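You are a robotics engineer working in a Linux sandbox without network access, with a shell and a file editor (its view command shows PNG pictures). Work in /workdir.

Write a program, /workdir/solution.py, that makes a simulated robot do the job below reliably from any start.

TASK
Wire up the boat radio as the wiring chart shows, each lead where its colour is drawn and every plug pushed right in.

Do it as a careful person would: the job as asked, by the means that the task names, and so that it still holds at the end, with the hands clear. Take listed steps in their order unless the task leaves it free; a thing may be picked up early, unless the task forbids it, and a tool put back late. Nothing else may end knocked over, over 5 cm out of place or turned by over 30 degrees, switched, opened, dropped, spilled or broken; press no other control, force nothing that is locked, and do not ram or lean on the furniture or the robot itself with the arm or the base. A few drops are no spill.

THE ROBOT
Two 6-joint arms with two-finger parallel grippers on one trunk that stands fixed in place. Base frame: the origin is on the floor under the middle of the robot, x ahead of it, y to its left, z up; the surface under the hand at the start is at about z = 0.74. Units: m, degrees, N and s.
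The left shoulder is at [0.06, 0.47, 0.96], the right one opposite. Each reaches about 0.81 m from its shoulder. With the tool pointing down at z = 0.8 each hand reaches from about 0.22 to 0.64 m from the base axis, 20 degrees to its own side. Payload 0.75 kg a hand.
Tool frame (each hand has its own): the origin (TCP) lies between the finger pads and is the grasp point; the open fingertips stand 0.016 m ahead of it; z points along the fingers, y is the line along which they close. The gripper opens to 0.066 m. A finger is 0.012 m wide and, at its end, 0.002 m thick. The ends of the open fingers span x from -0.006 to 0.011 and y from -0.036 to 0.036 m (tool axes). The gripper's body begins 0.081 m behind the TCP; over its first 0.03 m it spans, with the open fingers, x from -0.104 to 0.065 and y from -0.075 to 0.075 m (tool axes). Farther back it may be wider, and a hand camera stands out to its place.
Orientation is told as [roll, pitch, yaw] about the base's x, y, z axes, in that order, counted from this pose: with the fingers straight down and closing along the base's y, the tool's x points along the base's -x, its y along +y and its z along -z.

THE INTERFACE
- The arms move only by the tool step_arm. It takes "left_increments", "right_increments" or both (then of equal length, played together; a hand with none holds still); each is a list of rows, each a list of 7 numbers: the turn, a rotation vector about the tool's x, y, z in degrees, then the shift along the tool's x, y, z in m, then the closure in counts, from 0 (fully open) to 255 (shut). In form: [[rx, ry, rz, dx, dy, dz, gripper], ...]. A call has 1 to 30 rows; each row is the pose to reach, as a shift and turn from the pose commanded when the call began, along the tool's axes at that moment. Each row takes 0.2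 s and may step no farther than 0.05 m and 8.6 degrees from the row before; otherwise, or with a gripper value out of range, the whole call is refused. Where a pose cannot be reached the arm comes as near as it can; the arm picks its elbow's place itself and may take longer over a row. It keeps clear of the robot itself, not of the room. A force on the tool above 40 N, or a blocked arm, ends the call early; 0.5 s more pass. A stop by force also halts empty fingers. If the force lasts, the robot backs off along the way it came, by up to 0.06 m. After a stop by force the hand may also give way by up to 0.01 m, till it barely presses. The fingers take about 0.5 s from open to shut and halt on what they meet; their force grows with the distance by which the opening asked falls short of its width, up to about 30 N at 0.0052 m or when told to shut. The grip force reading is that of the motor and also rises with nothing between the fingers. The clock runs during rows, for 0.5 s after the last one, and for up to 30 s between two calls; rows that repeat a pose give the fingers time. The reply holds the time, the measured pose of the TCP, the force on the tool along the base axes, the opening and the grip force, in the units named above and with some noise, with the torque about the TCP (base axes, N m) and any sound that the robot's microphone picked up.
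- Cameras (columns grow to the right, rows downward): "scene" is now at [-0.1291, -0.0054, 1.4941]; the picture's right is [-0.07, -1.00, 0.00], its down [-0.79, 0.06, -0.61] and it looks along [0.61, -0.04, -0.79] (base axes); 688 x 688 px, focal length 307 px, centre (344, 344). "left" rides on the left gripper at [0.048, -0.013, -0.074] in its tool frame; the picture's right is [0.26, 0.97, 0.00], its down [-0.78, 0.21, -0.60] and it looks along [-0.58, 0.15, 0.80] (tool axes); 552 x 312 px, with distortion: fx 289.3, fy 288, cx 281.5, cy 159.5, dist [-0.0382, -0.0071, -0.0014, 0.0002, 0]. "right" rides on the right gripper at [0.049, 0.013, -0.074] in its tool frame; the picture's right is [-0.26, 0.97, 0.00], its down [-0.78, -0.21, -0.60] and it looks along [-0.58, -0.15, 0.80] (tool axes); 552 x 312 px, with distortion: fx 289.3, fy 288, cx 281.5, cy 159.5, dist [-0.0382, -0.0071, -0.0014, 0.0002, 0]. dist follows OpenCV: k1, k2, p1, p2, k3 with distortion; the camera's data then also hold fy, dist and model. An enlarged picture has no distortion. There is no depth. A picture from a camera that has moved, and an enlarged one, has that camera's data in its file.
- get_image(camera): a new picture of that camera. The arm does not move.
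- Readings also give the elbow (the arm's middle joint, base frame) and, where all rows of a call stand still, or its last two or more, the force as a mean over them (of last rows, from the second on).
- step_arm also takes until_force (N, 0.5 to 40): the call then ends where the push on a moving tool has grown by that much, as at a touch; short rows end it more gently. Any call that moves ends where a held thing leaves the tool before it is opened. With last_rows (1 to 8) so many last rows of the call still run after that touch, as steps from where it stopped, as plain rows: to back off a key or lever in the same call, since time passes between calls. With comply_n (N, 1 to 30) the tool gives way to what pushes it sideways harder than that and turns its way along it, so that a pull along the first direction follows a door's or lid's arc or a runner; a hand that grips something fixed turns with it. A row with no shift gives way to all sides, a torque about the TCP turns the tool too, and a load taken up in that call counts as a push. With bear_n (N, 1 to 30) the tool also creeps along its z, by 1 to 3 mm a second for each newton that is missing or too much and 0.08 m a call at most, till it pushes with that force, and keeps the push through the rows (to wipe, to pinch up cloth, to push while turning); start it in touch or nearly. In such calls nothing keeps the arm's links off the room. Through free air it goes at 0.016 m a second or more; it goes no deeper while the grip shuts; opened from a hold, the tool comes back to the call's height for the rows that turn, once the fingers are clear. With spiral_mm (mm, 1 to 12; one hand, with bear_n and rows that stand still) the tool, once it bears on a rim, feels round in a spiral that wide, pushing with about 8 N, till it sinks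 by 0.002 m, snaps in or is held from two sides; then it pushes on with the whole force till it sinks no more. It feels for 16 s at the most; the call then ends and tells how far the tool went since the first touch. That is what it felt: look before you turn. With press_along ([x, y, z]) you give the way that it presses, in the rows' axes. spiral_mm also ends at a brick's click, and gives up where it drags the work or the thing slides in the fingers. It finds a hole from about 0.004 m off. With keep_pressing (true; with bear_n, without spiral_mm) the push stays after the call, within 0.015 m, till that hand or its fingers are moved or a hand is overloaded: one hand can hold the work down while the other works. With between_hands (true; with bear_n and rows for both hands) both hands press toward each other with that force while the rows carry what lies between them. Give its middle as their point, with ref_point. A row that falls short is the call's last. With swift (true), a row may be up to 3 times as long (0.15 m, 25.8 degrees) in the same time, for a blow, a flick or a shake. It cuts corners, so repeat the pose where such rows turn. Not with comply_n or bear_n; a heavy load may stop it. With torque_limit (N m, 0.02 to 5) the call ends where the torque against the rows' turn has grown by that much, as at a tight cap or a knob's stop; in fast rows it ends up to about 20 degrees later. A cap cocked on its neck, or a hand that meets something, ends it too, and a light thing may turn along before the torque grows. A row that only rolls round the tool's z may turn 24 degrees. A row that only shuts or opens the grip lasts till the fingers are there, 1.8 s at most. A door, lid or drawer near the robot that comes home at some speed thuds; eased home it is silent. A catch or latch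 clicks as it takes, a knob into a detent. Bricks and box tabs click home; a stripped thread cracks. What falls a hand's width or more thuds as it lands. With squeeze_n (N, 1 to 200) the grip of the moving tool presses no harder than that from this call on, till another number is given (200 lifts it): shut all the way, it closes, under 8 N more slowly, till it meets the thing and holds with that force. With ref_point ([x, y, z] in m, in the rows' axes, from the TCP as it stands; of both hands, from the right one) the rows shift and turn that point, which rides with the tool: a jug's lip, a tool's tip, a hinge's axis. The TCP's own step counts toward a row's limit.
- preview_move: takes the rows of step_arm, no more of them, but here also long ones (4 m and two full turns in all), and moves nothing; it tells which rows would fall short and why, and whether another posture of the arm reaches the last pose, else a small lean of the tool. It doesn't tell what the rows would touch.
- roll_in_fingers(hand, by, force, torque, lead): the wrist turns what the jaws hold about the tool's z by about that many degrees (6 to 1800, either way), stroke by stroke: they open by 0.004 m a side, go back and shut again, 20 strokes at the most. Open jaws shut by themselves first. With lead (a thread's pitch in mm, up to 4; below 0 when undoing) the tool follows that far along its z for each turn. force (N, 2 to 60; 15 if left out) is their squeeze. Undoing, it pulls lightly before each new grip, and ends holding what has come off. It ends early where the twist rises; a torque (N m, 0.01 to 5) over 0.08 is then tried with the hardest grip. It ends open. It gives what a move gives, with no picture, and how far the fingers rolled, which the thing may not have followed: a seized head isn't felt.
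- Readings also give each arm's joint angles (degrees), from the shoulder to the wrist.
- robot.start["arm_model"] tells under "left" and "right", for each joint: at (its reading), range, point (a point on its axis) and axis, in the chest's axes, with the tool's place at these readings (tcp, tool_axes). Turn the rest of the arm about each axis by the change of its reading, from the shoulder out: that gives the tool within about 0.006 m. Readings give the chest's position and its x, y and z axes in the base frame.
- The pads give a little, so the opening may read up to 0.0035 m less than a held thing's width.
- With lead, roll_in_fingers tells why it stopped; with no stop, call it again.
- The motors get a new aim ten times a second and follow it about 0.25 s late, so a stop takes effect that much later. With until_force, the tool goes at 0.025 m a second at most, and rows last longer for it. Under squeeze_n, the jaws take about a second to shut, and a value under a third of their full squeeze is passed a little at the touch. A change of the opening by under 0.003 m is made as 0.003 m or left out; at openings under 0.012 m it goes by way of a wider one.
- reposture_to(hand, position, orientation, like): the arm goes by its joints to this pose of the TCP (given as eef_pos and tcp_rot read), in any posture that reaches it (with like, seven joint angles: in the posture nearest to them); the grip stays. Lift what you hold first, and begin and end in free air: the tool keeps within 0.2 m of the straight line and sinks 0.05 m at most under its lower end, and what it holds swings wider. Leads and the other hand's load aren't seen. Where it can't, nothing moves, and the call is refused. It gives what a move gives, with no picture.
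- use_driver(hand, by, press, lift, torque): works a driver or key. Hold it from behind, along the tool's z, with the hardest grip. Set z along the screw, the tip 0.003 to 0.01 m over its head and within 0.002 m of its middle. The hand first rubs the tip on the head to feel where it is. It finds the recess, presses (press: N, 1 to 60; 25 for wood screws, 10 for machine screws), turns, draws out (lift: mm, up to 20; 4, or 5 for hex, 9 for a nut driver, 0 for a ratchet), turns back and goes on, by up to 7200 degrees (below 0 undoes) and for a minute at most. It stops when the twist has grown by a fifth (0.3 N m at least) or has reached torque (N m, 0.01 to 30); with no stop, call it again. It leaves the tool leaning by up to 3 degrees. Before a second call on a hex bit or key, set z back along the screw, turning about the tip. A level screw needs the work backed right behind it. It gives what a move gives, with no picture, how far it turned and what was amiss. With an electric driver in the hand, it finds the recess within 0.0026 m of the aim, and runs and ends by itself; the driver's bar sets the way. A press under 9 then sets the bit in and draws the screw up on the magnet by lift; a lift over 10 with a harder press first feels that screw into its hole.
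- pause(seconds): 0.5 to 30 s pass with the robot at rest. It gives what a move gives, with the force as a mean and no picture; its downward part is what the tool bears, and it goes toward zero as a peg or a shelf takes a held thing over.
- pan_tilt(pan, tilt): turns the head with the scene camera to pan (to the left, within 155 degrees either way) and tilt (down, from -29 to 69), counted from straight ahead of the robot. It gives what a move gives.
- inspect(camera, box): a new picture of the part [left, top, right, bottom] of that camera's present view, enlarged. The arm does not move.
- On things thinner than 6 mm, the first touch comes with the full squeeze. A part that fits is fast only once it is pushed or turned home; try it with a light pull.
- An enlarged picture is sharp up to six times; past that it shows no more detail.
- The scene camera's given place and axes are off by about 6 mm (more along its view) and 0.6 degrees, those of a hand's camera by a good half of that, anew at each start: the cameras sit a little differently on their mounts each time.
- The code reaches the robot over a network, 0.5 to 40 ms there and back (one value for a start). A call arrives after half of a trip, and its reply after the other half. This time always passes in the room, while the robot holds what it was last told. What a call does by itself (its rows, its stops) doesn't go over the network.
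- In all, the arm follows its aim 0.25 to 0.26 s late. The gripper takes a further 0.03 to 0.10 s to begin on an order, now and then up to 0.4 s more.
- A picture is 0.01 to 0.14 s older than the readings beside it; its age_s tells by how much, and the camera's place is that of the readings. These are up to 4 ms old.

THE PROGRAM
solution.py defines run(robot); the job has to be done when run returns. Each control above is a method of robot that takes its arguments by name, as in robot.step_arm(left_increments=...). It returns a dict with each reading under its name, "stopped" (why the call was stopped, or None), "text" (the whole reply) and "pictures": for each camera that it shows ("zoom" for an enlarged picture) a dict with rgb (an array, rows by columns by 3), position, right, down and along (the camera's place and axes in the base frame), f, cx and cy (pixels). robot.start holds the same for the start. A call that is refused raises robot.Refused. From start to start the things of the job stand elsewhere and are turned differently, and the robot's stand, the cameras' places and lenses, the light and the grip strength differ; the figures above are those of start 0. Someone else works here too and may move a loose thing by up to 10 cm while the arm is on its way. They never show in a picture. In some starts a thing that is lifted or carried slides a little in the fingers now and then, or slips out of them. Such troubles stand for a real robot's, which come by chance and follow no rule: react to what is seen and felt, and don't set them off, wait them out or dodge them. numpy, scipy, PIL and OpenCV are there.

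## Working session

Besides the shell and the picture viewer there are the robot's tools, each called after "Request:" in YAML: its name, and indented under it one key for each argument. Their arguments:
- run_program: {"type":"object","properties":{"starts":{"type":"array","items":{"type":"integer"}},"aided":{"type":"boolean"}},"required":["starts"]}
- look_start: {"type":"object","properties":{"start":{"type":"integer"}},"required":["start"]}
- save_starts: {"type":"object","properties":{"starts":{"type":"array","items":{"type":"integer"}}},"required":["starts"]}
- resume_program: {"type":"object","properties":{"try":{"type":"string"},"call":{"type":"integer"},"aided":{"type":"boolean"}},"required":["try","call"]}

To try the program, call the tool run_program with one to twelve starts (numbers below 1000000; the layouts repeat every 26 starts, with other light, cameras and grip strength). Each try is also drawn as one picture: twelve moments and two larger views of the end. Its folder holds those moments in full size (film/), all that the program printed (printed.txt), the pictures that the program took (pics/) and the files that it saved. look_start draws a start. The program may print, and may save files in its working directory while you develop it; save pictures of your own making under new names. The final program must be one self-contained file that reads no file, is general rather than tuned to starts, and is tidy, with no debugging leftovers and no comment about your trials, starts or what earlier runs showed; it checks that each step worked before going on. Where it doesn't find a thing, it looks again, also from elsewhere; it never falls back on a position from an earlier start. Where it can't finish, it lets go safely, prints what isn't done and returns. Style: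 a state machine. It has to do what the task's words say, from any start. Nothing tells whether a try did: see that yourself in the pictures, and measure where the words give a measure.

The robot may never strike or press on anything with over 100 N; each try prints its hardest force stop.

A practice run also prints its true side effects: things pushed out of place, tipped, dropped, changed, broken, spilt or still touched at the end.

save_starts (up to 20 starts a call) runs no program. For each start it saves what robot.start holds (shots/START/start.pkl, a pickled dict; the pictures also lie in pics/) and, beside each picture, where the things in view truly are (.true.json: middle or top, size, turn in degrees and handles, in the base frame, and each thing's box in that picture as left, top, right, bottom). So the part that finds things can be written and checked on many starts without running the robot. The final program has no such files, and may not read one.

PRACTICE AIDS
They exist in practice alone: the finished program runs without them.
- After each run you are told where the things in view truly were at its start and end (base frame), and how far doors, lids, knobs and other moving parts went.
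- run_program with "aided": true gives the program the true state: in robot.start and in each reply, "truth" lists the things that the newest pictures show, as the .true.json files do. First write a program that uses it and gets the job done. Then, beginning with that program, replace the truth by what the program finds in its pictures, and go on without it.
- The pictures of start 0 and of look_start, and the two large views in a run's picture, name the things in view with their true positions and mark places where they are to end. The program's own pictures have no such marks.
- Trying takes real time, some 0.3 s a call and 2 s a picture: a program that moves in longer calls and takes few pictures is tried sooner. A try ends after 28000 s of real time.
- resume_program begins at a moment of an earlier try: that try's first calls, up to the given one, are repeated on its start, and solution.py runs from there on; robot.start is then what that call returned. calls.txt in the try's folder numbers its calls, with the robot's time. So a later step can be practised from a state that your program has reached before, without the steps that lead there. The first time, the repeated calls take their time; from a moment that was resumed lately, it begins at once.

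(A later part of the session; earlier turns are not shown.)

```bash
cd /workdir && cat src/a_base.py src/b_arm.py
```

```text
"""Wires the boat radio: reads the chart, then plugs in the five leads one plug at a time.

Lengths are in metres and angles in degrees unless a name says otherwise. A plug's frame has its
origin in the middle of the plug's body and its x along the pin.
"""
import itertools
from collections import Counter
from dataclasses import dataclass, replace

import cv2
import numpy as np
from scipy.ndimage import map_coordinates, median_filter
from scipy.optimize import least_squares
from scipy.spatial.transform import Rotation

TABLE_Z = 0.74
SOCKET_Z = TABLE_Z + 0.04
SOCKETS = 10
SIDES = {"left": 1.0, "right": -1.0}
DOWN = np.diag([-1.0, 1.0, -1.0])
UP = np.array([0.0, 0.0, 1.0])
OPEN_WIDTH = 0.0665
MOUNT_DOUBT = np.array([0.0025, 0.0025, 0.005, 0.35, 0.35, 0.35])


# ---------------------------------------------------------------- geometry

def turn(vector):
    """Rotation matrix of a rotation vector in degrees."""
    return cv2.Rodrigues(np.radians(np.asarray(vector, float)))[0]


def turn_of(matrix):
    """Rotation vector, in degrees, of a rotation matrix."""
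    return Rotation.from_matrix(matrix).as_rotvec(degrees=True)


def heading(yaw):
    return turn([0, 0, yaw])


def yaw_of(axes):
    return float(np.degrees(np.arctan2(axes[1, 0], axes[0, 0])))


def wrap(angle):
    return (angle + 180.0) % 360.0 - 180.0


def hand_axes(yaw, pitch, roll=0.0):
    """Tool axes for fingers that lean forward by pitch, rolled about the level direction yaw."""
    return heading(yaw) @ turn([roll, 0, 0]) @ turn([0, -pitch, 0]) @ DOWN


class Pose:
    """A place p and axes R (as columns)."""

    def __init__(self, p, R):
        self.p, self.R = np.asarray(p, float), np.asarray(R, float)

    def __matmul__(self, other):
        return Pose(self.p + self.R @ other.p, self.R @ other.R)

    def inverse(self):
        return Pose(-self.R.T @ self.p, self.R.T)

    def apply(self, points):
        return np.asarray(points, float) @ self.R.T + self.p

    def local(self, points):
        return (np.asarray(points, float) - self.p) @ self.R

    def shifted(self, shift):
        return Pose(self.p + shift, self.R)

    def ahead(self, x, y=0.0, z=0.0):
        return Pose(self.apply([x, y, z]), self.R)

    def rolled(self, angle):
        return Pose(self.p, self.R @ turn([angle, 0, 0]))

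    def nudged(self, change):
        """Moved by change[:3] and turned by change[3:], both along its own axes."""
        return self @ Pose(change[:3], turn(change[3:]))


class View:
    """A picture with its camera; `given` is the camera's pose as read, `pose` as corrected."""

    def __init__(self, picture):
        self.rgb = np.ascontiguousarray(picture["rgb"], dtype=np.uint8)
        axes = np.array([picture["right"], picture["down"], picture["along"]], float).T
        self.given = self.pose = Pose(picture["position"], Rotation.from_matrix(axes).as_matrix())
        self.focal = np.array([picture["f"], picture.get("fy", picture["f"])], float)
        self.centre = np.array([picture["cx"], picture["cy"]], float) - 0.5
        self.dist = np.array(picture.get("dist", np.zeros(5)), float)

    def project(self, points, pose=None):
        local = (pose or self.pose).local(points)
        flat = local[..., :2] / np.maximum(local[..., 2:], 1e-3)
        if self.dist.any():
            k1, k2, p1, p2 = self.dist[:4]
            x, y = flat[..., 0], flat[..., 1]
            r2 = np.minimum(x * x + y * y, 2.0)
            gain = 1 + k1 * r2 + k2 * r2 * r2
            flat = np.stack([x * gain + 2 * p1 * x * y + p2 * (r2 + 2 * x * x),
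                             y * gain + p1 * (r2 + 2 * y * y) + 2 * p2 * x * y], -1)
        return self.centre + self.focal * flat

    def holds(self, pixels, margin=1):
        height, width = self.rgb.shape[:2]
        return ((pixels >= margin) & (pixels <= np.array([width, height]) - 1 - margin)).all(-1)

    def sample(self, grid):
        """The colours at a 2-D grid of points, and which of the points are in the picture."""
        pixels = self.project(grid).astype(np.float32)
        return cv2.remap(self.rgb, pixels, None, cv2.INTER_LINEAR), self.holds(pixels)


def mosaic(views, grid):
    """Several pictures laid on one grid of points, each point from the picture it is deepest in."""
    image = np.zeros(grid.shape, np.uint8)
    best = np.zeros(grid.shape[:2], np.float32)
    for view in views:
        colours, seen = view.sample(grid)
        pixels = view.project(grid)
        inside = np.minimum(pixels, np.array(view.rgb.shape[1::-1]) - pixels).min(-1) * seen
        image[inside > best] = colours[inside > best]
        best = np.maximum(best, inside)
    return image, best > 0


def meet_plane(origin, directions, point, normal):
    reach = ((point - origin) @ normal) / (directions @ normal)
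    return origin + directions * reach[..., None]


class Trouble(Exception):
    """A step did not work; the message says which."""


# ---------------------------------------------------------------- arms

class Arm:
    """One arm, steered in joint space so that friction and the joints' zero errors are made up for.

    `q` holds the true joint angles: the readings plus `offset`, which the calibration finds.
    """

    JOINTS = [0, 1, 3, 4, 5, 6]
    STIFFNESS = np.array([75.0, 265.0, 250.0, 70.0, 150.0, 20.0])   # N m per radian
    FRICTION = np.array([0.18, 0.85, 0.55, 0.32, 0.32, 0.35])       # lag of a moving joint

    FINGER_EDGES = np.array([[[0.0120, 0.0440, -0.003], [0.0080, 0.0352, 0.0168]],     # of an open finger
                             [[0.0090, 0.0335, 0.0163], [-0.0018, 0.0334, 0.0167]],
                             [[-0.0018, 0.0334, 0.0167], [-0.0053, 0.0340, 0.0028]]])

    def __init__(self, robot, side):
        self.robot, self.side, self.sign = robot, side, SIDES[side]
        model = robot.start["arm_model"][side]
        chest = np.array(robot.start["chest position"])
        self.zero = np.array(model["at"])[self.JOINTS]
        self.limits = np.array(model["range"])[self.JOINTS]
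        self.points = np.array(model["point"])[self.JOINTS] + chest
        axes = np.array(model["axis"])[self.JOINTS]
        self.axes = axes / np.linalg.norm(axes, axis=1, keepdims=True)
        self.rest = Pose(np.array(model["tcp"]) + chest,
                         Rotation.from_matrix(np.array(model["tool_axes"]).T).as_matrix())
        self.links = np.linalg.norm(np.diff(self.points[[1, 2, 4]], axis=0), axis=1)
        self.offset = np.zeros(6)
        self.mount_error = self.finger_error = np.zeros(6)
        self.closure = 0
        self.lag = np.stack([np.zeros(6), self.FRICTION], 1)        # per joint: sag, friction
        self.lag_cov = np.tile(np.diag([0.3, 0.12]) ** 2, (6, 1, 1))
        self.read(robot.start)
        self.aim = self.reading.copy()
        self.mount = self.forward(self.reading).inverse() @ View(robot.start["pictures"][side]).given

    # ------------------------------------------------ kinematics

    def forward(self, q, jacobian=False):
        R, shift, axes, points = np.eye(3), np.zeros(3), [], []
        for axis, point, angle in zip(self.axes, self.points, np.radians(q - self.zero)):
            axes.append(R @ axis)
            points.append(R @ point + shift)
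            R = R @ cv2.Rodrigues(axis * angle)[0]
            shift = points[-1] - R @ point
        tool = Pose(shift, R) @ self.rest
        if not jacobian:
            return tool
        axes = np.array(axes)
        return tool, np.vstack([np.cross(axes, tool.p - np.array(points)).T, axes.T])

    def inverse(self, pose, seed):
        """Joint angles near seed for a tool pose, or None."""
        q = np.array(seed, float)
        for _ in range(50):
            tool, J = self.forward(q, True)
            miss = np.r_[pose.p - tool.p, cv2.Rodrigues(pose.R @ tool.R.T)[0].ravel()]
            if np.abs(miss).max() < 2e-5:
                return q
            step = np.degrees(np.linalg.solve(J.T @ J + 1e-6 * np.eye(6), J.T @ miss))
            q += step * min(1.0, 25.0 / np.abs(step).max())
        return None

    def to_wrist(self, pose):
        return pose.p - np.linalg.norm(self.rest.p - self.points[4]) * pose.R[:, 2] - self.points[1]

    def stretch(self, pose):
        """The share of the arm's full length that a tool pose takes."""
        return np.linalg.norm(self.to_wrist(pose)) / self.links.sum()

    def postures(self, pose):
        """The elbow-up joint angles for a tool pose, with the wrist bent either way, as far as they exist."""
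        if not 0.27 < self.stretch(pose) < 0.98:
            return []
        upper, fore = self.links
        out = self.to_wrist(pose)
        span = np.linalg.norm(out)

        def slope(v):
            return np.degrees(np.arctan2(v[2], np.hypot(v[0], v[1])))

        def signed(a, b, axis):
            a, b = a - axis * (a @ axis), b - axis * (b @ axis)
            return np.degrees(np.arctan2(np.cross(a, b) @ axis, a @ b))

        rest_upper, rest_fore = self.points[2] - self.points[1], self.points[4] - self.points[2]
        level = np.cross(self.axes[1], UP)
        rest_rise = [np.degrees(np.arctan2(v[2], v @ level)) for v in (rest_upper, rest_fore)]
        rise = slope(out) + np.degrees(np.arccos((upper ** 2 + span ** 2 - fore ** 2) / (2 * upper * span)))
        fall = slope(out) - np.degrees(np.arccos((fore ** 2 + span ** 2 - upper ** 2) / (2 * fore * span)))
        q = self.zero.copy()
        q[0] += signed(level, out, self.axes[0])
        q[1] += rest_rise[0] - rise
        q[2] += rest_rise[1] - fall - (rest_rise[0] - rise)
        for joint, column in ((3, 2), (4, 2), (5, 0)):
            tool, J = self.forward(q, True)
            q[joint] = wrap(q[joint] + signed(tool.R[:, column], pose.R[:, column], J[3:, joint]))
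        q = self.inverse(pose, q)
        both = [] if q is None else [np.r_[q[:3], wrap(q[3:])], np.r_[q[:3], wrap(q[3:] * [1, -1, 1] + [180, 0, 180])]]
        return [q for q in both if (q > self.limits[:, 0] + 6).all() and (q < self.limits[:, 1] - 6).all()]

    @staticmethod
    def awkwardness(q):
        """Grows as the wrist comes straight or the forearm and the hand are rolled far."""
        return max(0.0, 18 - abs(q[4])) / 7 + max(0.0, abs(q[3]) - 80) / 30 + max(0.0, abs(q[5]) - 135) / 20

    # ------------------------------------------------ readings

    def read(self, reply):
        side = self.side
        place = np.array(reply[side + "_eef_pos"])
        axes = Rotation.from_euler("xyz", reply[side + "_tcp_rot"], degrees=True).as_matrix() @ DOWN
        coarse = np.array(reply[side + "_joint angles"])[self.JOINTS]
        self.reading = self.refine(coarse, Pose(place, axes), 0.06)
        self.width = float(reply[side + "_gripper_width"])
        self.force = np.array(reply.get(side + "_mean force", reply[side + "_contact_force"]), float)

    def refine(self, coarse, pose, angle_noise):
        """Joint readings are rounded; the tool's pose tells the rest."""
        tool, J = self.forward(coarse, True)
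        system = np.vstack([np.radians(J[:3]) / 1e-4, J[3:] / angle_noise, np.eye(6) / 0.06])
        miss = np.r_[(pose.p - tool.p) / 1e-4, turn_of(pose.R @ tool.R.T) / angle_noise, np.zeros(6)]
        return coarse + np.linalg.lstsq(system, miss, rcond=None)[0]

    @property
    def q(self):
        return self.reading + self.offset

    @property
    def tool(self):
        return self.forward(self.q)

    def camera_at(self, reading, offset=None, mount_error=None):
        offset = self.offset if offset is None else offset
        mount_error = self.mount_error if mount_error is None else mount_error
        return (self.forward(reading + offset) @ self.mount).nudged(mount_error)

    def look(self, box=None):
        """A picture from the hand's camera, with the camera's and the tool's true poses."""
        if box is None:
            view = View(self.robot.get_image(camera=self.side)["pictures"][self.side])
        else:
            view = View(self.robot.inspect(camera=self.side, box=box)["pictures"]["zoom"])
        view.reading = self.reading = self.refine(self.reading, view.given @ self.mount.inverse(), 0.03)
        view.pose, view.tool = self.camera_at(view.reading), self.tool
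        return view

    def find_fingers(self, views):
        """Finds where the camera sits on the hand from the outline of the open, black fingers."""
        bright = np.zeros(views[0].rgb.shape[:2], bool)
        for view in views:
            level = cv2.GaussianBlur(view.rgb.max(-1).astype(np.float32), (0, 0), 0.7)
            bright |= level > (np.median(level[:90, 150:400]) + np.percentile(level, 20)) / 2
        parts = cv2.connectedComponents(bright.astype(np.uint8))[1]
        beyond = (parts == np.bincount(parts[:40].ravel(), minlength=2)[1:].argmax() + 1).astype(np.uint8)
        gap = cv2.distanceTransform(beyond, cv2.DIST_L2, 5) - cv2.distanceTransform(1 - beyond, cv2.DIST_L2, 5)
        gap = cv2.GaussianBlur(gap - 0.5 * np.sign(gap), (0, 0), 0.8).astype(float)
        part = np.linspace(0.12, 0.88, 7)[:, None, None]
        points = (self.FINGER_EDGES[:, 0] * (1 - part) + self.FINGER_EDGES[:, 1] * part).reshape(-1, 3)
        points = np.vstack([points, points * [1, -1, 1]])

        def misses(x):
            pixels = views[0].project(points, self.mount.nudged(x * MOUNT_DOUBT))
            return map_coordinates(gap, pixels.T[::-1], order=1, mode="nearest")

        x = np.zeros(6)
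        for softness in (4.0, 1.0):
            x = least_squares(lambda y: np.r_[misses(y), 0.5 * y], x, loss="soft_l1", f_scale=softness).x
        if np.mean(np.abs(misses(x)) < 1.0) < 0.8 or np.abs(x).max() > 5:
            return False
        self.mount_error = self.finger_error = x * MOUNT_DOUBT
        return True

    def finger_misses(self, mount_error):
        """By what angles, in radians, a camera error puts the fingertips off where they were seen."""
        tips = np.vstack([self.FINGER_EDGES[1], self.FINGER_EDGES[1] * [1, -1, 1]])
        seen, guessed = (self.mount.nudged(error).local(tips) for error in (self.finger_error, mount_error))
        return (seen[:, :2] / seen[:, 2:] - guessed[:, :2] / guessed[:, 2:]).ravel()

    # ------------------------------------------------ motion

    def send(self, aims, **options):
        """Plays motor aims (joint angles as read), one a row; returns the last reply."""
        for first in range(0, len(aims), 30):
            origin = self.forward(self.aim).inverse()
            steps = [origin @ self.forward(aim) for aim in aims[first:first + 30]]
            rows = [[*map(float, turn_of(s.R)), *map(float, s.p), int(self.closure)] for s in steps]
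            reply = self.robot.step_arm(**{self.side + "_increments": rows}, **options)
            self.read(reply)
            if reply["stopped"]:
                self.aim = self.reading.copy()
                self.lag[:, 0] = 0.0
                self.lag_cov[:, 0, 0] += 1.0
                break
            self.aim = np.array(aims[first:first + 30][-1])
        return reply

    def spaced(self, aims):
        """The same way with rows put in wherever a step would be too long."""
        result, before = [], self.aim
        for aim in aims:
            step = self.forward(before).inverse() @ self.forward(aim)
            count = int(max(np.linalg.norm(step.p) / 0.04, np.linalg.norm(turn_of(step.R)) / 7.0)) + 1
            result += [before + (aim - before) * (i + 1) / count for i in range(count)]
            before = aim
        return result

    def line(self, goal, speed):
        """Joint angles along a straight way of the tool point to goal, easing off at both ends."""
        start = self.q
        a, b = self.forward(start), self.forward(goal)
        work = max(np.linalg.norm(b.p - a.p) / speed, np.linalg.norm(turn_of(a.R.T @ b.R)) / 6.0,
                   np.abs(goal - start).max() / 9.0)
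        pace = np.r_[0.5, np.ones(max(0, int(np.ceil(work - 1.4)))), 0.6, 0.25, 0.06]
        way = []
        for part in np.cumsum(pace) / pace.sum():
            q = start + (goal - start) * part
            for _ in range(3):
                tool, J = self.forward(q, True)
                A = J[:3, :3]
                q[:3] += np.degrees(np.linalg.solve(A.T @ A + 1e-4 * np.eye(3),
                                                    A.T @ (a.p + (b.p - a.p) * part - tool.p)))
            way.append(q)
        return way

    def follow(self, way, push=None, **options):
        """Goes along true joint angles; each joint's aim leads by its lag, and by what push needs."""
        sag, friction = self.lag.T
        lead = np.clip(self.aim - self.reading - sag, -friction, friction) * 0.6
        anchor, sense, aims = self.q, np.zeros(6), []
        for i, q in enumerate(way):
            ahead = way[min(i + 1, len(way) - 1)] if i else way[min(2, len(way) - 1)]
            moving = np.abs(ahead - anchor) > 0.05
            sense = np.where(moving, np.sign(ahead - anchor), sense)
            anchor = np.where(np.abs(q - anchor) > 0.05, q, anchor)
            aim = q - self.offset + sag + np.where(sense != 0, sense * friction, lead)
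            if push is not None:
                aim = aim + np.degrees(self.forward(q, True)[1][:3].T @ push[i] / self.STIFFNESS)
            aims.append(aim)
        before = self.reading
        reply = self.send(self.spaced(aims), **options)
        if not reply["stopped"] and push is None:
            self.learn(np.where((self.reading - before) * sense > 0.1, sense, 0.0), sense)
        return reply

    def learn(self, moved, asked):
        """Kalman update of each joint's sag and friction from how far it rests behind its aim."""
        self.lag_cov += np.diag([0.06, 0.015]) ** 2
        for j, behind in enumerate(self.aim - self.reading):
            H = np.array([1.0, asked[j]])
            surprise = behind - H @ self.lag[j]
            if (moved[j] or surprise * asked[j] > 0) and abs(surprise) < 2.0:
                gain = self.lag_cov[j] @ H / (H @ self.lag_cov[j] @ H + 0.1 ** 2)
                self.lag[j] += gain * surprise
                self.lag_cov[j] -= np.outer(gain, H @ self.lag_cov[j])
        self.lag[:, 1] = np.clip(self.lag[:, 1], 0.4 * self.FRICTION, 2.0 * self.FRICTION)

    def goal_for(self, pose):
        """The joint angles for a tool pose; on short ways the wrist keeps its bend."""
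        distance = np.linalg.norm(pose.p - self.tool.p)
        options = self.postures(pose)
        if not options and distance < 0.08:
            options = [q for q in [self.inverse(pose, self.q)] if q is not None]
        if not options:
            raise Trouble(f"the {self.side} arm cannot reach {pose.p.round(3)}")
        return min(options, key=lambda q: self.awkwardness(q) + np.abs(q - self.q).sum() / (40 if distance < 0.08 else 400))

    def move(self, pose, speed=0.035, within=None, **options):
        """Takes the tool straight to a pose; with `within`, it goes on until it is that near."""
        goal = self.goal_for(pose)
        for _ in range(4):
            reply = self.follow(self.line(goal, speed), **options)
            if reply["stopped"]:
                raise Trouble(f"the {self.side} arm was stopped: {reply['stopped']}")
            if within is None or np.linalg.norm(self.tool.p - pose.p) < within:
                break

    def press(self, poses, pushes):
        """Aims at one pose after the other, each a short way on, while pushing with a force for each."""
        way = [self.q]
        for pose in poses:
            q = self.inverse(pose, way[-1])
            way.append(way[-1] if q is None or np.abs(q - way[-1]).max() > 30 else q)
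        return self.follow(way[1:], push=np.asarray(pushes))

    def ask_jaws(self, opening):
        """The jaws go to this width with the next move; a width of 0 shuts them."""
        self.closure = int(round(255 * np.clip(1 - opening / OPEN_WIDTH, 0, 1)))

    def set_jaws(self, opening):
        """Lets the arm come to rest, then moves the jaws alone."""
        rest = self.reading + self.lag[:, 0]
        if np.abs(self.aim - rest).max() > 2.0:
            self.send(self.spaced([self.aim + (rest - self.aim) * part for part in (0.25, 0.5, 0.75, 1.0)]))
        self.ask_jaws(opening)
        return self.send(self.spaced([rest]) + [rest] * 2)
```

```bash
cd /workdir && cat src/h_job.py
```

```text
# ---------------------------------------------------------------- the job

JAW_GAP = 0.030
CARRY_Z = TABLE_Z + 0.085
HELD_WIDTHS = (0.0115, 0.0178)
SEATED_GAP, LARGEST_GAP = 0.0014, 0.0025
MOST_MOVES, MOST_TROUBLES = 45, 60
SEARCH = [(0, 0), (0, 0.003), (0, -0.003), (0.003, 0), (-0.003, 0), (0, 0.006), (0, -0.006)]
CALIBRATION = {        # beside which socket, how far before and above it; the hand's yaw, pitch and roll
    "left": [(1.5, 0.15, 0.09, 0, 18, 0), (0.3, 0.12, 0.06, 0, 30, 25), (1.5, 0.10, 0.05, -15, 22, 0),
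             (2.3, 0.09, 0.04, 22, 30, 0), (3.3, 0.10, 0.04, 0, 30, -20), (4.0, 0.17, 0.05, 0, 30, 0)],
    "right": [(7.3, 0.15, 0.09, 0, 18, 0), (8.6, 0.12, 0.06, 0, 25, 25), (7.6, 0.10, 0.05, 0, 30, -25),
              (6.3, 0.09, 0.04, -22, 30, 0), (4.5, 0.10, 0.04, 0, 30, 20), (3.5, 0.17, 0.05, 0, 30, 0)]}


class Job:
    """The state machine: each state does one step, checks it and returns the next state."""

    def __init__(self, robot):
        self.robot = robot
        self.arms = {side: Arm(robot, side) for side in SIDES}
        self.wide = self.wiring = self.panel = self.planner = self.table = None
        self.move = self.hold = self.target = None
        self.attempts, self.seated = Counter(), {}
        self.first_state = "clear_view"

    def run(self):
        state = getattr(self, self.first_state)
        while state is not None:
            try:
                state = self.step(state)
            except (Trouble, self.robot.Refused) as trouble:
                print(f"{state.__name__}: {trouble}")
                self.attempts["troubles"] += 1
                state = self.recover if self.attempts["troubles"] <= MOST_TROUBLES else self.report

    def step(self, state):
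        return state()

    # ------------------------------------------------ helpers

    def picture(self, box=None):
        """A picture from the scene camera, or an enlarged part of its view."""
        if box is None:
            view = View(self.robot.get_image(camera="scene")["pictures"]["scene"])
        else:
            view = View(self.robot.inspect(camera="scene", box=[int(side) for side in box])["pictures"]["zoom"])
        if self.panel is not None:
            view.pose = self.panel.geometry(self.panel.errors)[0] @ self.panel.eye.inverse() @ view.given
        return view

    def enlarged(self, xs, ys, z, count):
        """A row of enlarged pictures that together show a level rectangle of the room."""
        corners = self.wide.project([[x, y, z] for x in xs for y in ys])
        low, high = corners.min(0), corners.max(0)
        side = max((high[0] - low[0]) / count + 8, high[1] - low[1], 116)
        top = (low[1] + high[1] - side) / 2
        return [self.picture([left, top, left + side, top + side]) for left in np.linspace(low[0], high[0] - side, count)]

    def gate(self, arm, tool):
        """A pose above this one from which the hand can swing freely."""
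        raised = tool.shifted(max(0.0, CARRY_Z - tool.p[2]) * UP)
        backed = raised.shifted(-max(0.0, self.panel.frame.local(tool.p)[0] + 0.09) * self.panel.frame.R[:, 0])
        return next((pose for pose in (backed, raised, tool.shifted(0.03 * UP)) if arm.postures(pose)), tool)

    def travel(self, arm, goal):
        """Goes up, across and down."""
        for pose in (self.gate(arm, arm.tool), self.gate(arm, goal)):
            if np.linalg.norm(pose.p - arm.tool.p) > 0.015 and np.linalg.norm(pose.p - goal.p) > 0.015:
                arm.move(pose)
        arm.move(goal)

    def park(self, arm):
        rest = Pose([0.33, 0.42 * arm.sign, 1.02], DOWN)
        if np.linalg.norm(rest.p - arm.tool.p) > 0.03:
            (arm.move if self.panel is None else lambda pose: self.travel(arm, pose))(rest)

    def is_holding(self, arm):
        return arm.closure == 255 and HELD_WIDTHS[0] < arm.width < HELD_WIDTHS[1]

    def sight(self):
        """Finds the plug that is to be taken in the hand's picture; it may lie on a cord or sit in its socket."""
        move, view = self.move, self.move.arm.look()
        if move.in_socket:
            plug, share = fit_plug(view, move.colour, move.plug, [0.001, 0.002, 0.001, 8, 1, 1.5], 0.005)
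            return Pose(plug.p, move.plug.R) if share > 0.4 else move.plug
        plug, share = fit_plug(view, move.colour, move.plug, [0.004, 0.004, 0.0003, 0.5, 1, 8], 0.009)
        plug = Pose([*plug.p[:2], PLUG_Z], heading(yaw_of(plug.R)))
        if share < 0.75:
            ray = move.plug.p - self.table.eye
            for rise in (0.003, 0.007):
                guess = move.plug.shifted(ray * rise / ray[2])
                raised, better = fit_plug(view, move.colour, guess, [0.002, 0.002, 0.002, 10, 10, 8], 0.008)
                if better > share + 0.1 and raised.p[2] > PLUG_Z + 0.001:
                    plug, share = raised, better
        if share < 0.4:
            raise Trouble(f"the {move.colour} plug is not where it was")
        return plug

    def check_hold(self, doubt, reach, view=None):
        """Finds how the plug sits in the fingers; tells whether the picture showed it surely."""
        arm = self.move.arm
        if not self.is_holding(arm):
            raise Trouble(f"the {self.move.colour} plug is not in the fingers (they are {arm.width:.4f} m apart)")
        view = view or arm.look()
        camera = view.tool.inverse() @ view.pose
        plug, share = fit_plug(view, self.move.colour, view.tool @ self.hold, doubt, reach, not_hidden(self.hold, camera.p))
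        if share > 0.6:
            self.hold = view.tool.inverse() @ plug
        return share > 0.6

    def depth(self):
        """How far the pin is in its socket."""
        return PIN_LENGTH + self.target.local((self.move.arm.tool @ self.hold).p)[0]

    def tool_at(self, depth, twist=0.0):
        return self.target.ahead(depth - PIN_LENGTH).rolled(twist) @ self.hold.inverse()

    def shove(self, depth, forces, rows, twist=0.0):
        """Pushes along the pin, twisting it to and fro so that it cannot wedge; tells whether the arm balked."""
        arm, start = self.move.arm, self.depth()
        parts = np.r_[np.linspace(0, 1, rows + 1)[1:], 1, 1]
        poses = [self.tool_at(start + (depth - start) * part, twist * np.sin(2 * np.pi * part)) for part in parts]
        reply = arm.press(poses, np.outer(np.interp(parts, (0, 0.4), forces), self.target.R[:, 0]))
        if not self.is_holding(arm):
            raise Trouble(f"the {self.move.colour} plug has left the fingers")
        return bool(reply["stopped"])

    # ------------------------------------------------ getting ready

    def clear_view(self):
        for arm in self.arms.values():
            views = [View(self.robot.start["pictures"][arm.side])]
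            arm.ask_jaws(OPEN_WIDTH)
            self.park(arm)
            if not arm.find_fingers(views + [arm.look()]):
                print(f"the {arm.side} camera's place on the hand is taken as given")
        return self.read_chart

    def read_chart(self):
        for pan, tilt in ((0, 45), (0, 30), (10, 36), (-10, 36)):
            self.robot.pan_tilt(pan=pan, tilt=tilt)
            middle = self.picture().project([0.8, 0, TABLE_Z + 0.24])
            for half, *shift in ((105, 0, 0), (75, 0, 0), (75, -40, 0), (75, 40, 0), (180, 0, 0)):
                self.wiring = read_chart(self.picture([*(middle + shift - half), *(middle + shift + half)]))
                if self.wiring:
                    print("the chart shows, from left to right:", ", ".join(self.wiring))
                    return self.find_sockets
        print("not done: the wiring chart cannot be read, so no lead is plugged in")
        return None

    def find_sockets(self):
        self.panel = None
        self.attempts["sockets"] += 1
        if self.attempts["sockets"] > 4:
            print("not done: the sockets are not found, so no lead is plugged in")
            return None
        self.robot.pan_tilt(pan=(0, 0, 4, -4)[self.attempts["sockets"] - 1], tilt=49 - 4 * self.attempts["sockets"])
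        self.wide = self.picture()
        views = self.enlarged((0.44, 0.64), (-0.56, 0.45), SOCKET_Z + 0.02, 4)
        frame = find_socket_row(views, Pose([0.53, 0, SOCKET_Z], np.eye(3)), 0.12)[0]
        self.panel = Panel(views, *find_socket_row(views, frame, 0.025), self.arms)
        return self.calibrate

    def calibrate(self):
        for side, arm in self.arms.items():
            used = 0
            for socket, before, above, *angles in CALIBRATION[side]:
                y = np.interp(socket, range(SOCKETS), self.panel.frame.local(self.panel.sockets)[:, 1])
                arm.move(self.panel.frame @ Pose([-before, y, above], hand_axes(*angles)))
                used += self.panel.add(arm, arm.look(), 0.015 if used else 0.035)
            self.park(arm)
            if used < 3:
                raise Trouble(f"the {side} camera does not find the devices")
        self.planner = Planner(self.arms, self.panel, self.wiring)
        return self.survey

    # ------------------------------------------------ one move

    def survey(self):
        pushed = self.move.socket if self.move is not None and self.move.in_socket else None
        self.move = self.hold = self.target = None
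        for arm in self.arms.values():
            self.park(arm)
        x = self.panel.frame.p[0]
        views = self.enlarged((x - 0.30, x + 0.03), self.panel.sockets[[-1, 0], 1] + [-0.13, 0.2], PLUG_Z, 3)
        self.table = Table(views, self.panel, self.wiring, {k: self.planner.seat(k) for k in range(SOCKETS)})
        for k, gap in self.table.gaps.items():
            if abs(gap) < (LARGEST_GAP if k == pushed else 0.0 if k in self.seated else SEATED_GAP):
                self.seated[k] = gap
        self.attempts["moves"] += 1
        return self.choose if self.attempts["moves"] <= MOST_MOVES else self.report

    def choose(self):
        doubtful = [k for k, gap in self.table.gaps.items()
                    if abs(gap - self.seated.get(k, np.inf)) > SEATED_GAP / 2 and self.attempts["reseat", k] < 3]
        urgent = [k for k in doubtful if abs(self.table.gaps[k]) > LARGEST_GAP]
        self.move = None if urgent else self.planner.choose(self.table)
        for k in urgent or doubtful:
            if self.move is None:
                self.attempts["reseat", k] += 1
                self.move = self.planner.reseat(k, self.table.gaps[k])
        return self.report if self.move is None else self.take

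    def take(self):
        move, arm = self.move, self.move.arm
        arm.ask_jaws(JAW_GAP)
        self.travel(arm, hover_over(move.plug @ move.grip))
        plug = self.sight()
        level = Pose(plug.p, heading(yaw_of(plug.R)))
        landing = level.ahead(move.landing) @ move.grip
        arm.move(landing.shifted(0.022 * UP), within=0.0015)
        arm.move(landing, speed=0.01)
        if move.landing:
            arm.move(level @ move.grip, speed=0.008)
        arm.set_jaws(0)
        pitch = turn([0, -np.degrees(np.arcsin(plug.R[2, 0])), 0])
        self.hold = Pose(arm.tool.local(plug.p) * [1, 0, 1], move.grip.R.T @ pitch)
        if not self.check_hold([0.002, 0.0003, 0.0015, 1, 3, 1], 0.005):
            self.check_hold([0.006, 0.0003, 0.003, 1, 8, 1], 0.012)
        if move.in_socket:
            self.target = Pose((arm.tool @ self.hold).p, move.plug.R).ahead(max(self.table.gaps[move.socket], 0.0))
            return self.push_home
        return self.lay_down if move.socket is None else self.line_up

    def lay_down(self):
        arm = self.move.arm
        self.planner.relays[self.move.colour] += 1
        place = self.move.spot.shifted(0.001 * UP) @ self.hold.inverse()
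        self.travel(arm, place.shifted(0.02 * UP))
        arm.move(place, speed=0.01)
        return self.let_go

    def line_up(self):
        arm, socket = self.move.arm, self.move.socket
        roll = self.planner.way_in(arm, socket, self.hold.inverse())[1]
        self.target = self.planner.seat(socket).rolled(roll)
        self.travel(arm, self.tool_at(-0.08).shifted(0.02 * UP))
        if not (self.check_hold([0.002, 0.0003, 0.002, 1, 6, 1], 0.006)
                or self.check_hold([0.006, 0.0003, 0.006, 1, 15, 1], 0.014)):
            raise Trouble(f"it is not clear how the {self.move.colour} plug sits in the fingers")
        strain, roll = self.planner.way_in(arm, socket, self.hold.inverse())
        slid = self.move.grip @ self.hold
        if np.isinf(strain) or abs(slid.p[0]) > 0.008 or slid.p[2] < -0.006 or abs(slid.R[2, 0]) > 0.35:
            raise Trouble(f"the {self.move.colour} plug sits badly in the fingers")
        self.target = self.planner.seat(socket).rolled(roll)
        arm.move(self.tool_at(-0.03))
        view = arm.look()
        self.check_hold([0.001, 0.0002, 0.001, 0.5, 2.5, 0.5], 0.004, view)
        reckoned = view.pose
        if self.panel.locate(view, 0.008)[0]:
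            self.target = Pose((reckoned @ view.pose.inverse()).apply(self.target.p), self.target.R)
        return self.enter

    def enter(self):
        arm, middle = self.move.arm, self.target
        for offset in SEARCH:
            self.target = middle.ahead(0, *offset)
            arm.move(self.tool_at(-0.012), speed=0.01)
            arm.move(self.tool_at(-0.004), speed=0.004, within=0.0008)
            self.shove(0.003, (0, 0), 4)
            self.shove(0.006, (0, 10), 5, twist=4)
            if self.depth() > 0.0033:
                return self.push_home
        raise Trouble(f"the pin does not find socket {self.move.socket + 1}")

    def push_home(self):
        """Pushes harder, step by step, until the plug goes no farther or the fingers slide along it."""
        arm = self.move.arm
        lever = abs(arm.forward(arm.q, True)[1][:3, 0] @ self.target.R[:, 0])
        most, force = min(28.0, 9.0 / max(lever, 0.1)), 10.0
        for _ in range(5):
            before, forces = self.depth(), (force, min(force + 6, most))
            balked = self.shove(before + 0.002, forces, 8, twist=7)
            stalled = force > 10 and self.depth() > 0.008 and self.depth() - before < 0.0008
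            if balked or stalled or self.depth() > PIN_LENGTH + 0.0035:
                break
            force = forces[1]
        return self.let_go

    def let_go(self):
        arm = self.move.arm
        arm.set_jaws(JAW_GAP)
        arm.move(arm.tool.ahead(0, 0, -0.04), speed=0.02)
        return self.survey

    # ------------------------------------------------ trouble and the end

    def recover(self):
        """Empties the hand after a step that failed, so that the table can be looked at afresh."""
        if self.planner is None:
            return self.find_sockets
        if self.move is None:
            return self.survey
        self.planner.failures.append(self.move)
        if not self.is_holding(self.move.arm) or self.hold is None or self.move.in_socket:
            return self.let_go
        if self.target is not None and self.depth() > 0.006:
            return self.let_go
        return self.lower if self.move.spot is not None else self.put_back

    def put_back(self):
        move, arm = self.move, self.move.arm
        if self.target is not None and self.depth() > -0.02:
            arm.move(self.tool_at(-0.03), speed=0.01)
        self.target, move.spot = None, move.plug
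        for _, spot in self.planner.spots(self.table, move.colour, move.plug):
            strain, laid = self.planner.way_down(arm, spot, self.hold.inverse())
            if strain < 2:
                move.spot = laid
                break
        return self.lay_down

    def lower(self):
        """Sets the plug down where it is."""
        arm, hold, self.hold = self.move.arm, self.hold, None
        arm.move(arm.tool.shifted((PLUG_Z + 0.004 - (arm.tool @ hold).p[2]) * UP), speed=0.015)
        return self.let_go

    def report(self):
        gaps = self.table.gaps if self.table else {}
        missing = [f"{self.wiring[k]} in socket {k + 1}" for k in range(SOCKETS) if abs(gaps.get(k, 1.0)) > LARGEST_GAP]
        print("not done: " + ", ".join(missing) if missing else "done: all ten plugs are right in")
        return None


def run(robot):
    Job(robot).run()
```

```bash
cd /workdir && cat src/c_panel.py src/d_plug.py
```

```text
# ---------------------------------------------------------------- the devices' fronts

def plane_grid(frame, along, up, step):
    """Points of a vertical plane, laid out as the robot sees them: columns run toward its right."""
    ys, zs = np.meshgrid(np.arange(along[1], along[0], -step), np.arange(up[1], up[0], -step))
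    return frame.apply(np.stack([np.zeros_like(ys), ys, zs], -1))


def disc(outer, inner=0.0):
    size = int(np.ceil(outer))
    radius = np.hypot(*np.mgrid[-size:size + 1, -size:size + 1])
    kernel = ((radius <= outer) & (radius >= inner)).astype(np.float32)
    return kernel / kernel.sum()


def peak_offset(scores, x, y):
    """Where a peak lies between the samples."""
    def vertex(a, b, c):
        return 0.5 * (a - c) / min(a - 2 * b + c, -1e-9)
    return np.array([x + vertex(*scores[y, x - 1:x + 2]), y + vertex(*scores[y - 1:y + 2, x])])


def detail(image):
    """Print and rings with shading and colour cast taken out."""
    grey = np.sqrt(cv2.cvtColor(image, cv2.COLOR_RGB2GRAY).astype(np.float32) + 5)
    return cv2.GaussianBlur(grey, (0, 0), 1.5) - cv2.GaussianBlur(grey, (0, 0), 6)


def find_rings(views, frame, depth):
    """Rays of the scene camera to dark holes in even, grey rings, best first."""
    step = 0.00075
    grid = plane_grid(frame, (-0.62, 0.55), (-depth, depth), step)
    image, seen = mosaic(views, grid)
    grey = cv2.cvtColor(image, cv2.COLOR_RGB2GRAY).astype(np.float32)
    band = disc(0.0078 / step, 0.0048 / step)
    ring = cv2.filter2D(grey, -1, band)
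    spread = np.sqrt(np.maximum(cv2.filter2D(grey * grey, -1, band) - ring * ring, 0))
    hole = cv2.filter2D(grey, -1, disc(0.0024 / step))
    inner = cv2.erode(seen.astype(np.uint8), np.ones((25, 25)), borderValue=0)
    score = (ring - hole - 1.5 * spread) / (ring + 20) * inner
    peaks = np.argwhere((score == cv2.dilate(score, np.ones((21, 21)))) & (score > 0.15))
    peaks = sorted(peaks, key=lambda yx: -score[tuple(yx)])[:30]
    contrast = cv2.filter2D(grey, -1, disc(0.0065 / step, 0.0035 / step)) - cv2.filter2D(grey, -1, disc(0.0032 / step))
    points = []
    for y, x in peaks:
        dy, dx = np.unravel_index(contrast[y - 2:y + 3, x - 2:x + 3].argmax(), (5, 5))
        u, v = peak_offset(contrast, x + dx - 2, y + dy - 2)
        points.append(grid[0, 0] - step * (u * frame.R[:, 1] + v * UP))
    return np.array(points).reshape(-1, 3) - views[0].pose.p


def find_socket_row(views, frame, depth):
    """The row's frame (x into the sockets, y to the left) and the sockets' places, left to right."""
    origin = views[0].pose.p
    spots = meet_plane(origin, find_rings(views, frame, depth), SOCKET_Z * UP, UP)
    row = []
    for a, b in itertools.combinations(spots, 2):
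        along = (b - a) / np.linalg.norm(b - a)
        if abs(along[1]) > 0.85 and np.linalg.norm(b - a) > 0.2:
            near = spots[np.abs((spots - a) @ np.cross(UP, along)) < 0.004]
            row = near if len(near) > len(row) else row
    if len(row) < SOCKETS:
        raise Trouble(f"only {len(row)} sockets are in sight")
    row = row[:SOCKETS]
    slope, x = np.polyfit(row[:, 1], row[:, 0], 1)
    return Pose([x, 0, SOCKET_Z], heading(-np.degrees(np.arctan(slope)))), row[np.argsort(-row[:, 1])]


class Panel:
    """The fronts of the devices as the scene camera saw them, used as a calibration target.

    The print on the fronts is found again in the hands' pictures. One fit to all those sightings
    gives the joints' zero errors, the errors of the three cameras and the true place of the row.
    """

    STEP = 0.0005
    PRIOR = np.r_[0.004, 0.004, 0.008, 0.5, 0.5, 0.5, 0.05, 5.0,
                  np.tile(np.r_[0.7, 0.7, 0.9, 2.5, 2.5, 2.5, MOUNT_DOUBT], 2)]

    def __init__(self, views, frame, sockets, arms):
        self.arms, self.eye, self.seen_frame = arms, views[0].given, frame
        along = frame.local(sockets)[:, 1]
        grid = plane_grid(frame, (along.min() - 0.07, along.max() + 0.07), (-0.04, 0.09), self.STEP)
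        self.detail = detail(mosaic(views, grid)[0])
        self.rays, self.socket_rays = self.eye.local(grid), self.eye.local(sockets)
        self.marks = self.choose_marks(frame.local(grid), along)
        self.sightings = []
        self.adopt(np.r_[np.zeros(14), arms["left"].mount_error, np.zeros(6), arms["right"].mount_error])

    def choose_marks(self, local, along):
        """Pixels of the rings and of well-defined bits of print above them."""
        beside = np.abs(local[0, :, 1][:, None] - along)
        level = int(np.abs(local[:, 0, 2]).argmin())
        marks = [(int(u), level, 24, 24) for u in beside.argmin(0)]
        height = local[:, 0, 2][:, None]
        allowed = (beside.min(1) < 0.022) & (height > 0.017) & (height < 0.072)
        corners = cv2.goodFeaturesToTrack(self.detail, 70, 0.06, 26, mask=allowed.astype(np.uint8), blockSize=21)
        return marks + [(int(u), int(v), 20, 14) for u, v in corners[:, 0]]

    def geometry(self, errors):
        frame = Pose(self.seen_frame.p + [errors[6], 0, 0], heading(errors[7]) @ self.seen_frame.R)
        return self.eye.nudged(errors[:6]), frame

    def place(self, rays, errors):
        eye, frame = self.geometry(errors)
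        return meet_plane(eye.p, rays @ eye.R.T, frame.p, frame.R[:, 0])

    def arm_errors(self, errors, side):
        first = 8 if side == "left" else 20
        return errors[first:first + 6], errors[first + 6:first + 12]

    def adopt(self, errors):
        self.errors = errors
        self.frame = self.geometry(errors)[1]
        self.sockets = self.place(self.socket_rays, errors)
        self.grid = self.place(self.rays, errors)
        for side, arm in self.arms.items():
            arm.offset, arm.mount_error = self.arm_errors(errors, side)

    def match(self, view, reach, quality, together=False):
        """Marks found within `reach` of where they should be: their indices and their pixels."""
        reach = int(reach / self.STEP)
        image, seen = view.sample(self.grid)
        seen &= np.linalg.norm(self.grid - view.pose.p, axis=-1) < 0.36
        flat = np.pad(detail(image) * cv2.erode(seen.astype(np.uint8), np.ones((9, 9))), reach + 30)
        scores = {}
        for i, (u, v, w, h) in enumerate(self.marks):
            if seen[v, u]:
                window = flat[v + 30 - h:v + 31 + h + 2 * reach, u + 30 - w:u + 31 + w + 2 * reach]
                scores[i] = cv2.matchTemplate(window, self.detail[v - h:v + h + 1, u - w:u + w + 1],
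                                              cv2.TM_CCOEFF_NORMED)
        if together and scores:
            votes = sum(np.clip(cv2.dilate(s, np.ones((21, 21))) - 0.55, 0, None) ** 2 for s in scores.values())
            y, x = np.unravel_index(cv2.GaussianBlur(votes, (0, 0), 4).argmax(), votes.shape)
            rows, columns = np.indices(votes.shape)
            scores = {i: s * (np.hypot(rows - y, columns - x) < 20) for i, s in scores.items()}
        found, points = [], []
        for i, score in scores.items():
            _, best, _, (x, y) = cv2.minMaxLoc(score)
            if best > quality and 0 < x < 2 * reach and 0 < y < 2 * reach:
                u, v = (self.marks[i][:2] + peak_offset(score, x, y) - reach).astype(np.float32)
                found.append(i)
                points.append([cv2.getRectSubPix(self.grid[..., k].astype(np.float32), (1, 1), (u, v))[0, 0]
                               for k in range(3)])
        return found, view.project(np.array(points).reshape(-1, 3))

    def mark_rays(self, indices):
        return np.array([self.rays[self.marks[i][1], self.marks[i][0]] for i in indices])

    def locate(self, view, reach):
        """Corrects a hand's view by the print that it shows; returns the marks found and their pixels."""
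        start = view.pose
        for step, (search, quality) in enumerate(((reach, 0.68), (0.005, 0.8), (0.003, 0.84))):
            found, pixels = self.match(view, search, quality, together=step == 0 and reach > 0.008)
            if not found:
                view.pose = start
                break
            points = self.place(self.mark_rays(found), self.errors)
            trust = np.repeat([reach / 2, reach * 80], 3)
            fit = least_squares(lambda x: np.r_[(view.project(points, start.nudged(x * trust)) - pixels).ravel(), 0.5 * x],
                                np.zeros(6), loss="soft_l1", f_scale=1.0 if step == 0 else 0.5, max_nfev=25)
            view.pose = start.nudged(fit.x * trust)
            good = np.linalg.norm(view.project(points) - pixels, axis=1) < 1.2
            found, pixels = [i for i, ok in zip(found, good) if ok], pixels[good]
        return found, pixels

    def add(self, arm, view, reach):
        """Takes a hand's picture into the calibration; tells whether it showed enough."""
        found, pixels = self.locate(view, reach)
        if len(found) < 4:
            return False
        self.sightings.append((arm, view, self.mark_rays(found), pixels))
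        fit = least_squares(self.misfit, self.errors / self.PRIOR, loss="soft_l1", f_scale=2.0, max_nfev=12)
        self.adopt(fit.x * self.PRIOR)
        return True

    def misses(self, errors):
        return [view.project(self.place(rays, errors), arm.camera_at(view.reading, *self.arm_errors(errors, arm.side)))
                - pixels for arm, view, rays, pixels in self.sightings]

    def misfit(self, scaled):
        errors = scaled * self.PRIOR
        heights = (self.place(self.socket_rays, errors)[:, 2] - SOCKET_Z) / 0.0005
        fingers = [arm.finger_misses(self.arm_errors(errors, side)[1]) / 0.003 for side, arm in self.arms.items()]
        return np.concatenate([miss.ravel() / 1.2 for miss in self.misses(errors)] + fingers + [heights, scaled])




# ---------------------------------------------------------------- a plug in a picture

PLUG_HALF = np.array([0.015, 0.008, 0.008])
PLUG_ROUNDING = 0.0025
PIN_LENGTH = 0.010
PIN_TIP = PLUG_HALF[0] + PIN_LENGTH
HUES = {"red": (358, 19), "yellow": (54, 16), "green": (128, 42), "blue": (225, 30)}       # middle and half width
RIM_MIRROR = {"red": 2e-4, "green": 2e-4, "blue": 2e-4, "yellow": 1e-4, "white": 0.5e-4}   # rim that mirrors the table


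def hoop(x, radius):
    angle = np.linspace(0, 2 * np.pi, 24, endpoint=False)
    return np.stack([np.full(24, x), radius * np.cos(angle), radius * np.sin(angle)], 1)


def rounded_box(half, rounding):
    height = np.linspace(-1, 1, 240)
    angle = np.arange(240) * np.pi * (3 - np.sqrt(5))
    ball = np.stack([np.sqrt(1 - height ** 2) * np.cos(angle), np.sqrt(1 - height ** 2) * np.sin(angle), height], 1)
    return ball * rounding + np.sign(ball) * (half - rounding)


BODY = rounded_box(PLUG_HALF, PLUG_ROUNDING)
SLEEVE = np.vstack([hoop(-PLUG_HALF[0], 0.005), hoop(-0.025, 0.003)])


def outline(view, plug):
    """Points of the plug (in its own frame) that lie on its outline, with their outward normals."""
    parts = [(shape, view.project(plug.apply(shape)).astype(np.float32)) for shape in (BODY, SLEEVE)]
    points, normals = [], []
    for (shape, pixels), (_, other), count in zip(parts, parts[::-1], (72, 30)):
        hull = cv2.convexHull(pixels, returnPoints=False)[:, 0]
        hull = np.r_[hull, hull[0]]
        sides = np.diff(pixels[hull], axis=0)
        length = np.r_[0, np.cumsum(np.linalg.norm(sides, axis=1))]
        at = (np.arange(count) + 0.5) * length[-1] / count
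        point = np.stack([np.interp(at, length, shape[hull, k]) for k in range(3)], 1)
        side = sides[np.searchsorted(length, at) - 1]
        cover = cv2.convexHull(other)
        free = np.array([cv2.pointPolygonTest(cover, tuple(map(float, pixel)), True) < -length[-1] / 100
                         for pixel in view.project(plug.apply(point))])
        free &= point[:, 0] > SLEEVE[:, 0].min() + 0.001
        points.append(point[free])
        normals.append((side[:, ::-1] * [1, -1] / np.linalg.norm(side, axis=1, keepdims=True))[free])
    return np.vstack(points), np.vstack(normals)


def not_hidden(hold, camera):
    """A test for which points of a held plug the camera sees past the nearer finger (all in tool axes)."""
    def shown(points):
        points = hold.apply(points)
        hidden = np.zeros(len(points), bool)
        for y in np.sign(camera[1]) * PLUG_HALF[1] * np.array([0.97, 1.3]):
            part = np.clip((y - points[:, 1]) / (camera[1] - points[:, 1]), 0, 1)
            x, _, z = (points + (camera - points) * part[:, None]).T
            hidden |= (z < 0.018) & (x > -0.008) & (x < 0.0135 + 0.1 * np.maximum(0, -z))
        return ~hidden
    return shown


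def chroma(rgb):
    """Hue and saturation as two numbers that shading does not change."""
    rgb = np.asarray(rgb, np.float32)
    share = rgb / (rgb.sum(-1, keepdims=True) + 12)
    return np.stack([(share[..., 0] - share[..., 1]) * 0.707, (share[..., 0] + share[..., 1] - 2 * share[..., 2]) * 0.408], -1)


def own_shades(view, plug, colour):
    """The palest and the deepest shade of its colour that the plug's top and rear show, or None."""
    top = [[x, y, 0.008] for x in np.linspace(-0.012, 0.012, 9) for y in np.linspace(-0.005, 0.005, 5)]
    rear = [[-0.014, y, z] for z in np.linspace(-0.005, 0.005, 5) for y in np.linspace(-0.005, 0.005, 5)]
    pixels = view.sample(plug.apply([top + rear]))[0].astype(np.float32)
    hue, saturation, value = cv2.cvtColor(pixels, cv2.COLOR_RGB2HSV)[0].T
    if colour == "white":
        own = (saturation < 0.36) & (value > 100)
    else:
        own = (np.abs(wrap(hue - HUES[colour][0])) < HUES[colour][1]) & (saturation > 0.22) & (value > 35)
    if own.mean() < 0.2:
        return None
    ranked = pixels[0, own][np.argsort(saturation[own])]
    return np.array([np.median(part, axis=0) for part in np.array_split(ranked, 3)[::2]])


def edge_scores(view, pixels, normals, steps, shades):
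    """How much each step along each normal looks like the rim of a thing of those shades."""
    stride = steps[1] - steps[0]
    span = np.r_[steps[0] - stride * np.arange(4, 0, -1), steps, steps[-1] + stride * np.arange(1, 5)]
    places = (pixels[:, None] + normals[:, None] * span[:, None]).astype(np.float32)
    profile = cv2.remap(view.rgb, places, None, cv2.INTER_LINEAR).astype(np.float32)
    count = len(steps)
    inner, outer = (np.mean([profile[:, k:k + count] for k in ks], axis=0) for ks in ((1, 2, 3), (5, 6, 7)))
    slope = np.linalg.norm(np.sqrt(profile[:, 3:3 + count]) - np.sqrt(profile[:, 5:5 + count]), axis=-1)
    pale, deep = chroma(shades)

    def likeness(rgb):
        apart = chroma(rgb) - pale
        part = np.clip(apart @ (deep - pale) / (np.sum((deep - pale) ** 2) + 1e-6), 0, 1)
        apart = np.linalg.norm(apart - part[..., None] * (deep - pale), axis=-1) / 0.09
        return np.clip(rgb.sum(-1) / (0.3 * shades.sum(1).min()), 0, 1) ** 2 / (1 + apart ** 4)

    score = likeness(inner) * (1.25 - likeness(outer)) * np.tanh(slope / 1.2) / 1.25
    return score * view.holds(places[:, 4:-4]), slope


def common_shift(score, normals, blur):
    """For each outline point, the step along its normal under the best shift of the whole outline."""
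    count = score.shape[1] // 2
    spread = cv2.GaussianBlur(score, (0, 1), blur, sigmaY=1e-3)
    shifts = np.mgrid[-count:count + 1, -count:count + 1].reshape(2, -1).T
    shifts = shifts[np.linalg.norm(shifts, axis=1) <= count]
    steps = np.round(shifts @ normals.T).astype(int) + count
    return steps[spread[np.arange(len(score)), steps].sum(1).argmax()]


def fit_plug(view, colour, guess, doubt, reach, shown=None):
    """The plug's pose that best fits its outline, and the share of the outline that was found.

    `doubt` is how far the guess may be off along and about the plug's axes, `reach` how far from the
    guessed outline to look, and `shown` tells which points of the plug the fingers do not hide.
    """
    doubt = np.asarray(doubt, float)
    scale = view.focal[0] / np.linalg.norm(guess.p - view.pose.p)
    stride = max(0.6, 0.0002 * scale)
    x, share = np.zeros(6), 0.0
    for stage, search in enumerate((reach, max(reach / 2, 0.002), 0.002, 0.0015, 0.001)):
        plug = guess.nudged(x * doubt)
        points, normals = outline(view, plug)
        if shown is not None:
            points, normals = points[shown(points)], normals[shown(points)]
        pixels = view.project(plug.apply(points))
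        count = int(max(search * scale / stride, 4))
        steps = np.arange(-count, count + 1) * stride
        shades = own_shades(view, plug, colour)
        if shades is None:
            return guess, 0.0
        score, slope = edge_scores(view, pixels, normals, steps, shades)
        crest = np.zeros(score.shape, bool)
        crest[:, 1:-1] = (slope[:, 1:-1] >= slope[:, :-2]) & (slope[:, 1:-1] > slope[:, 2:])
        score = cv2.dilate(score, np.ones((1, 3))) * crest
        rows = np.arange(len(score))
        expected = common_shift(score, normals, 0.0008 * scale / stride) if stage == 0 else count
        near = 1 / (1 + ((np.arange(len(steps)) - np.c_[expected]) * stride / (0.002 * scale)) ** 2)
        best = np.clip((score * near).argmax(1), 1, len(steps) - 2)
        before, here, after = (slope[rows, best + k] for k in (-1, 0, 1))
        offset = steps[best] + stride * np.clip(0.5 * (before - after) / np.minimum(before - 2 * here + after, -1e-6), -1, 1)
        weight = score[rows, best] * (score[rows, best] > 0.08)
        rim = (pixels * normals).sum(1) + offset + RIM_MIRROR[colour] * scale
        noise = (0.0006 if stage < 2 else 0.0003) * scale

        def misses(y):
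            return ((view.project(guess.nudged(y * doubt).apply(points)) * normals).sum(1) - rim) / noise

        for tolerance in (reach * scale / noise if stage == 0 else 2.0, 2.0, 1.0, 1.0):
            miss = misses(x)
            J = np.stack([(misses(x + step) - miss) / 0.01 for step in 0.01 * np.eye(6)], 1)
            W = weight / (1 + (miss / tolerance) ** 2)
            x = x - np.linalg.solve(J.T @ (J * W[:, None]) + np.eye(6), J.T @ (W * miss) + x)
        share = float(np.mean((weight > 0) & (np.abs(misses(x)) * noise < max(0.0006 * scale, 1.0))))
    return guess.nudged(x * doubt), share
```

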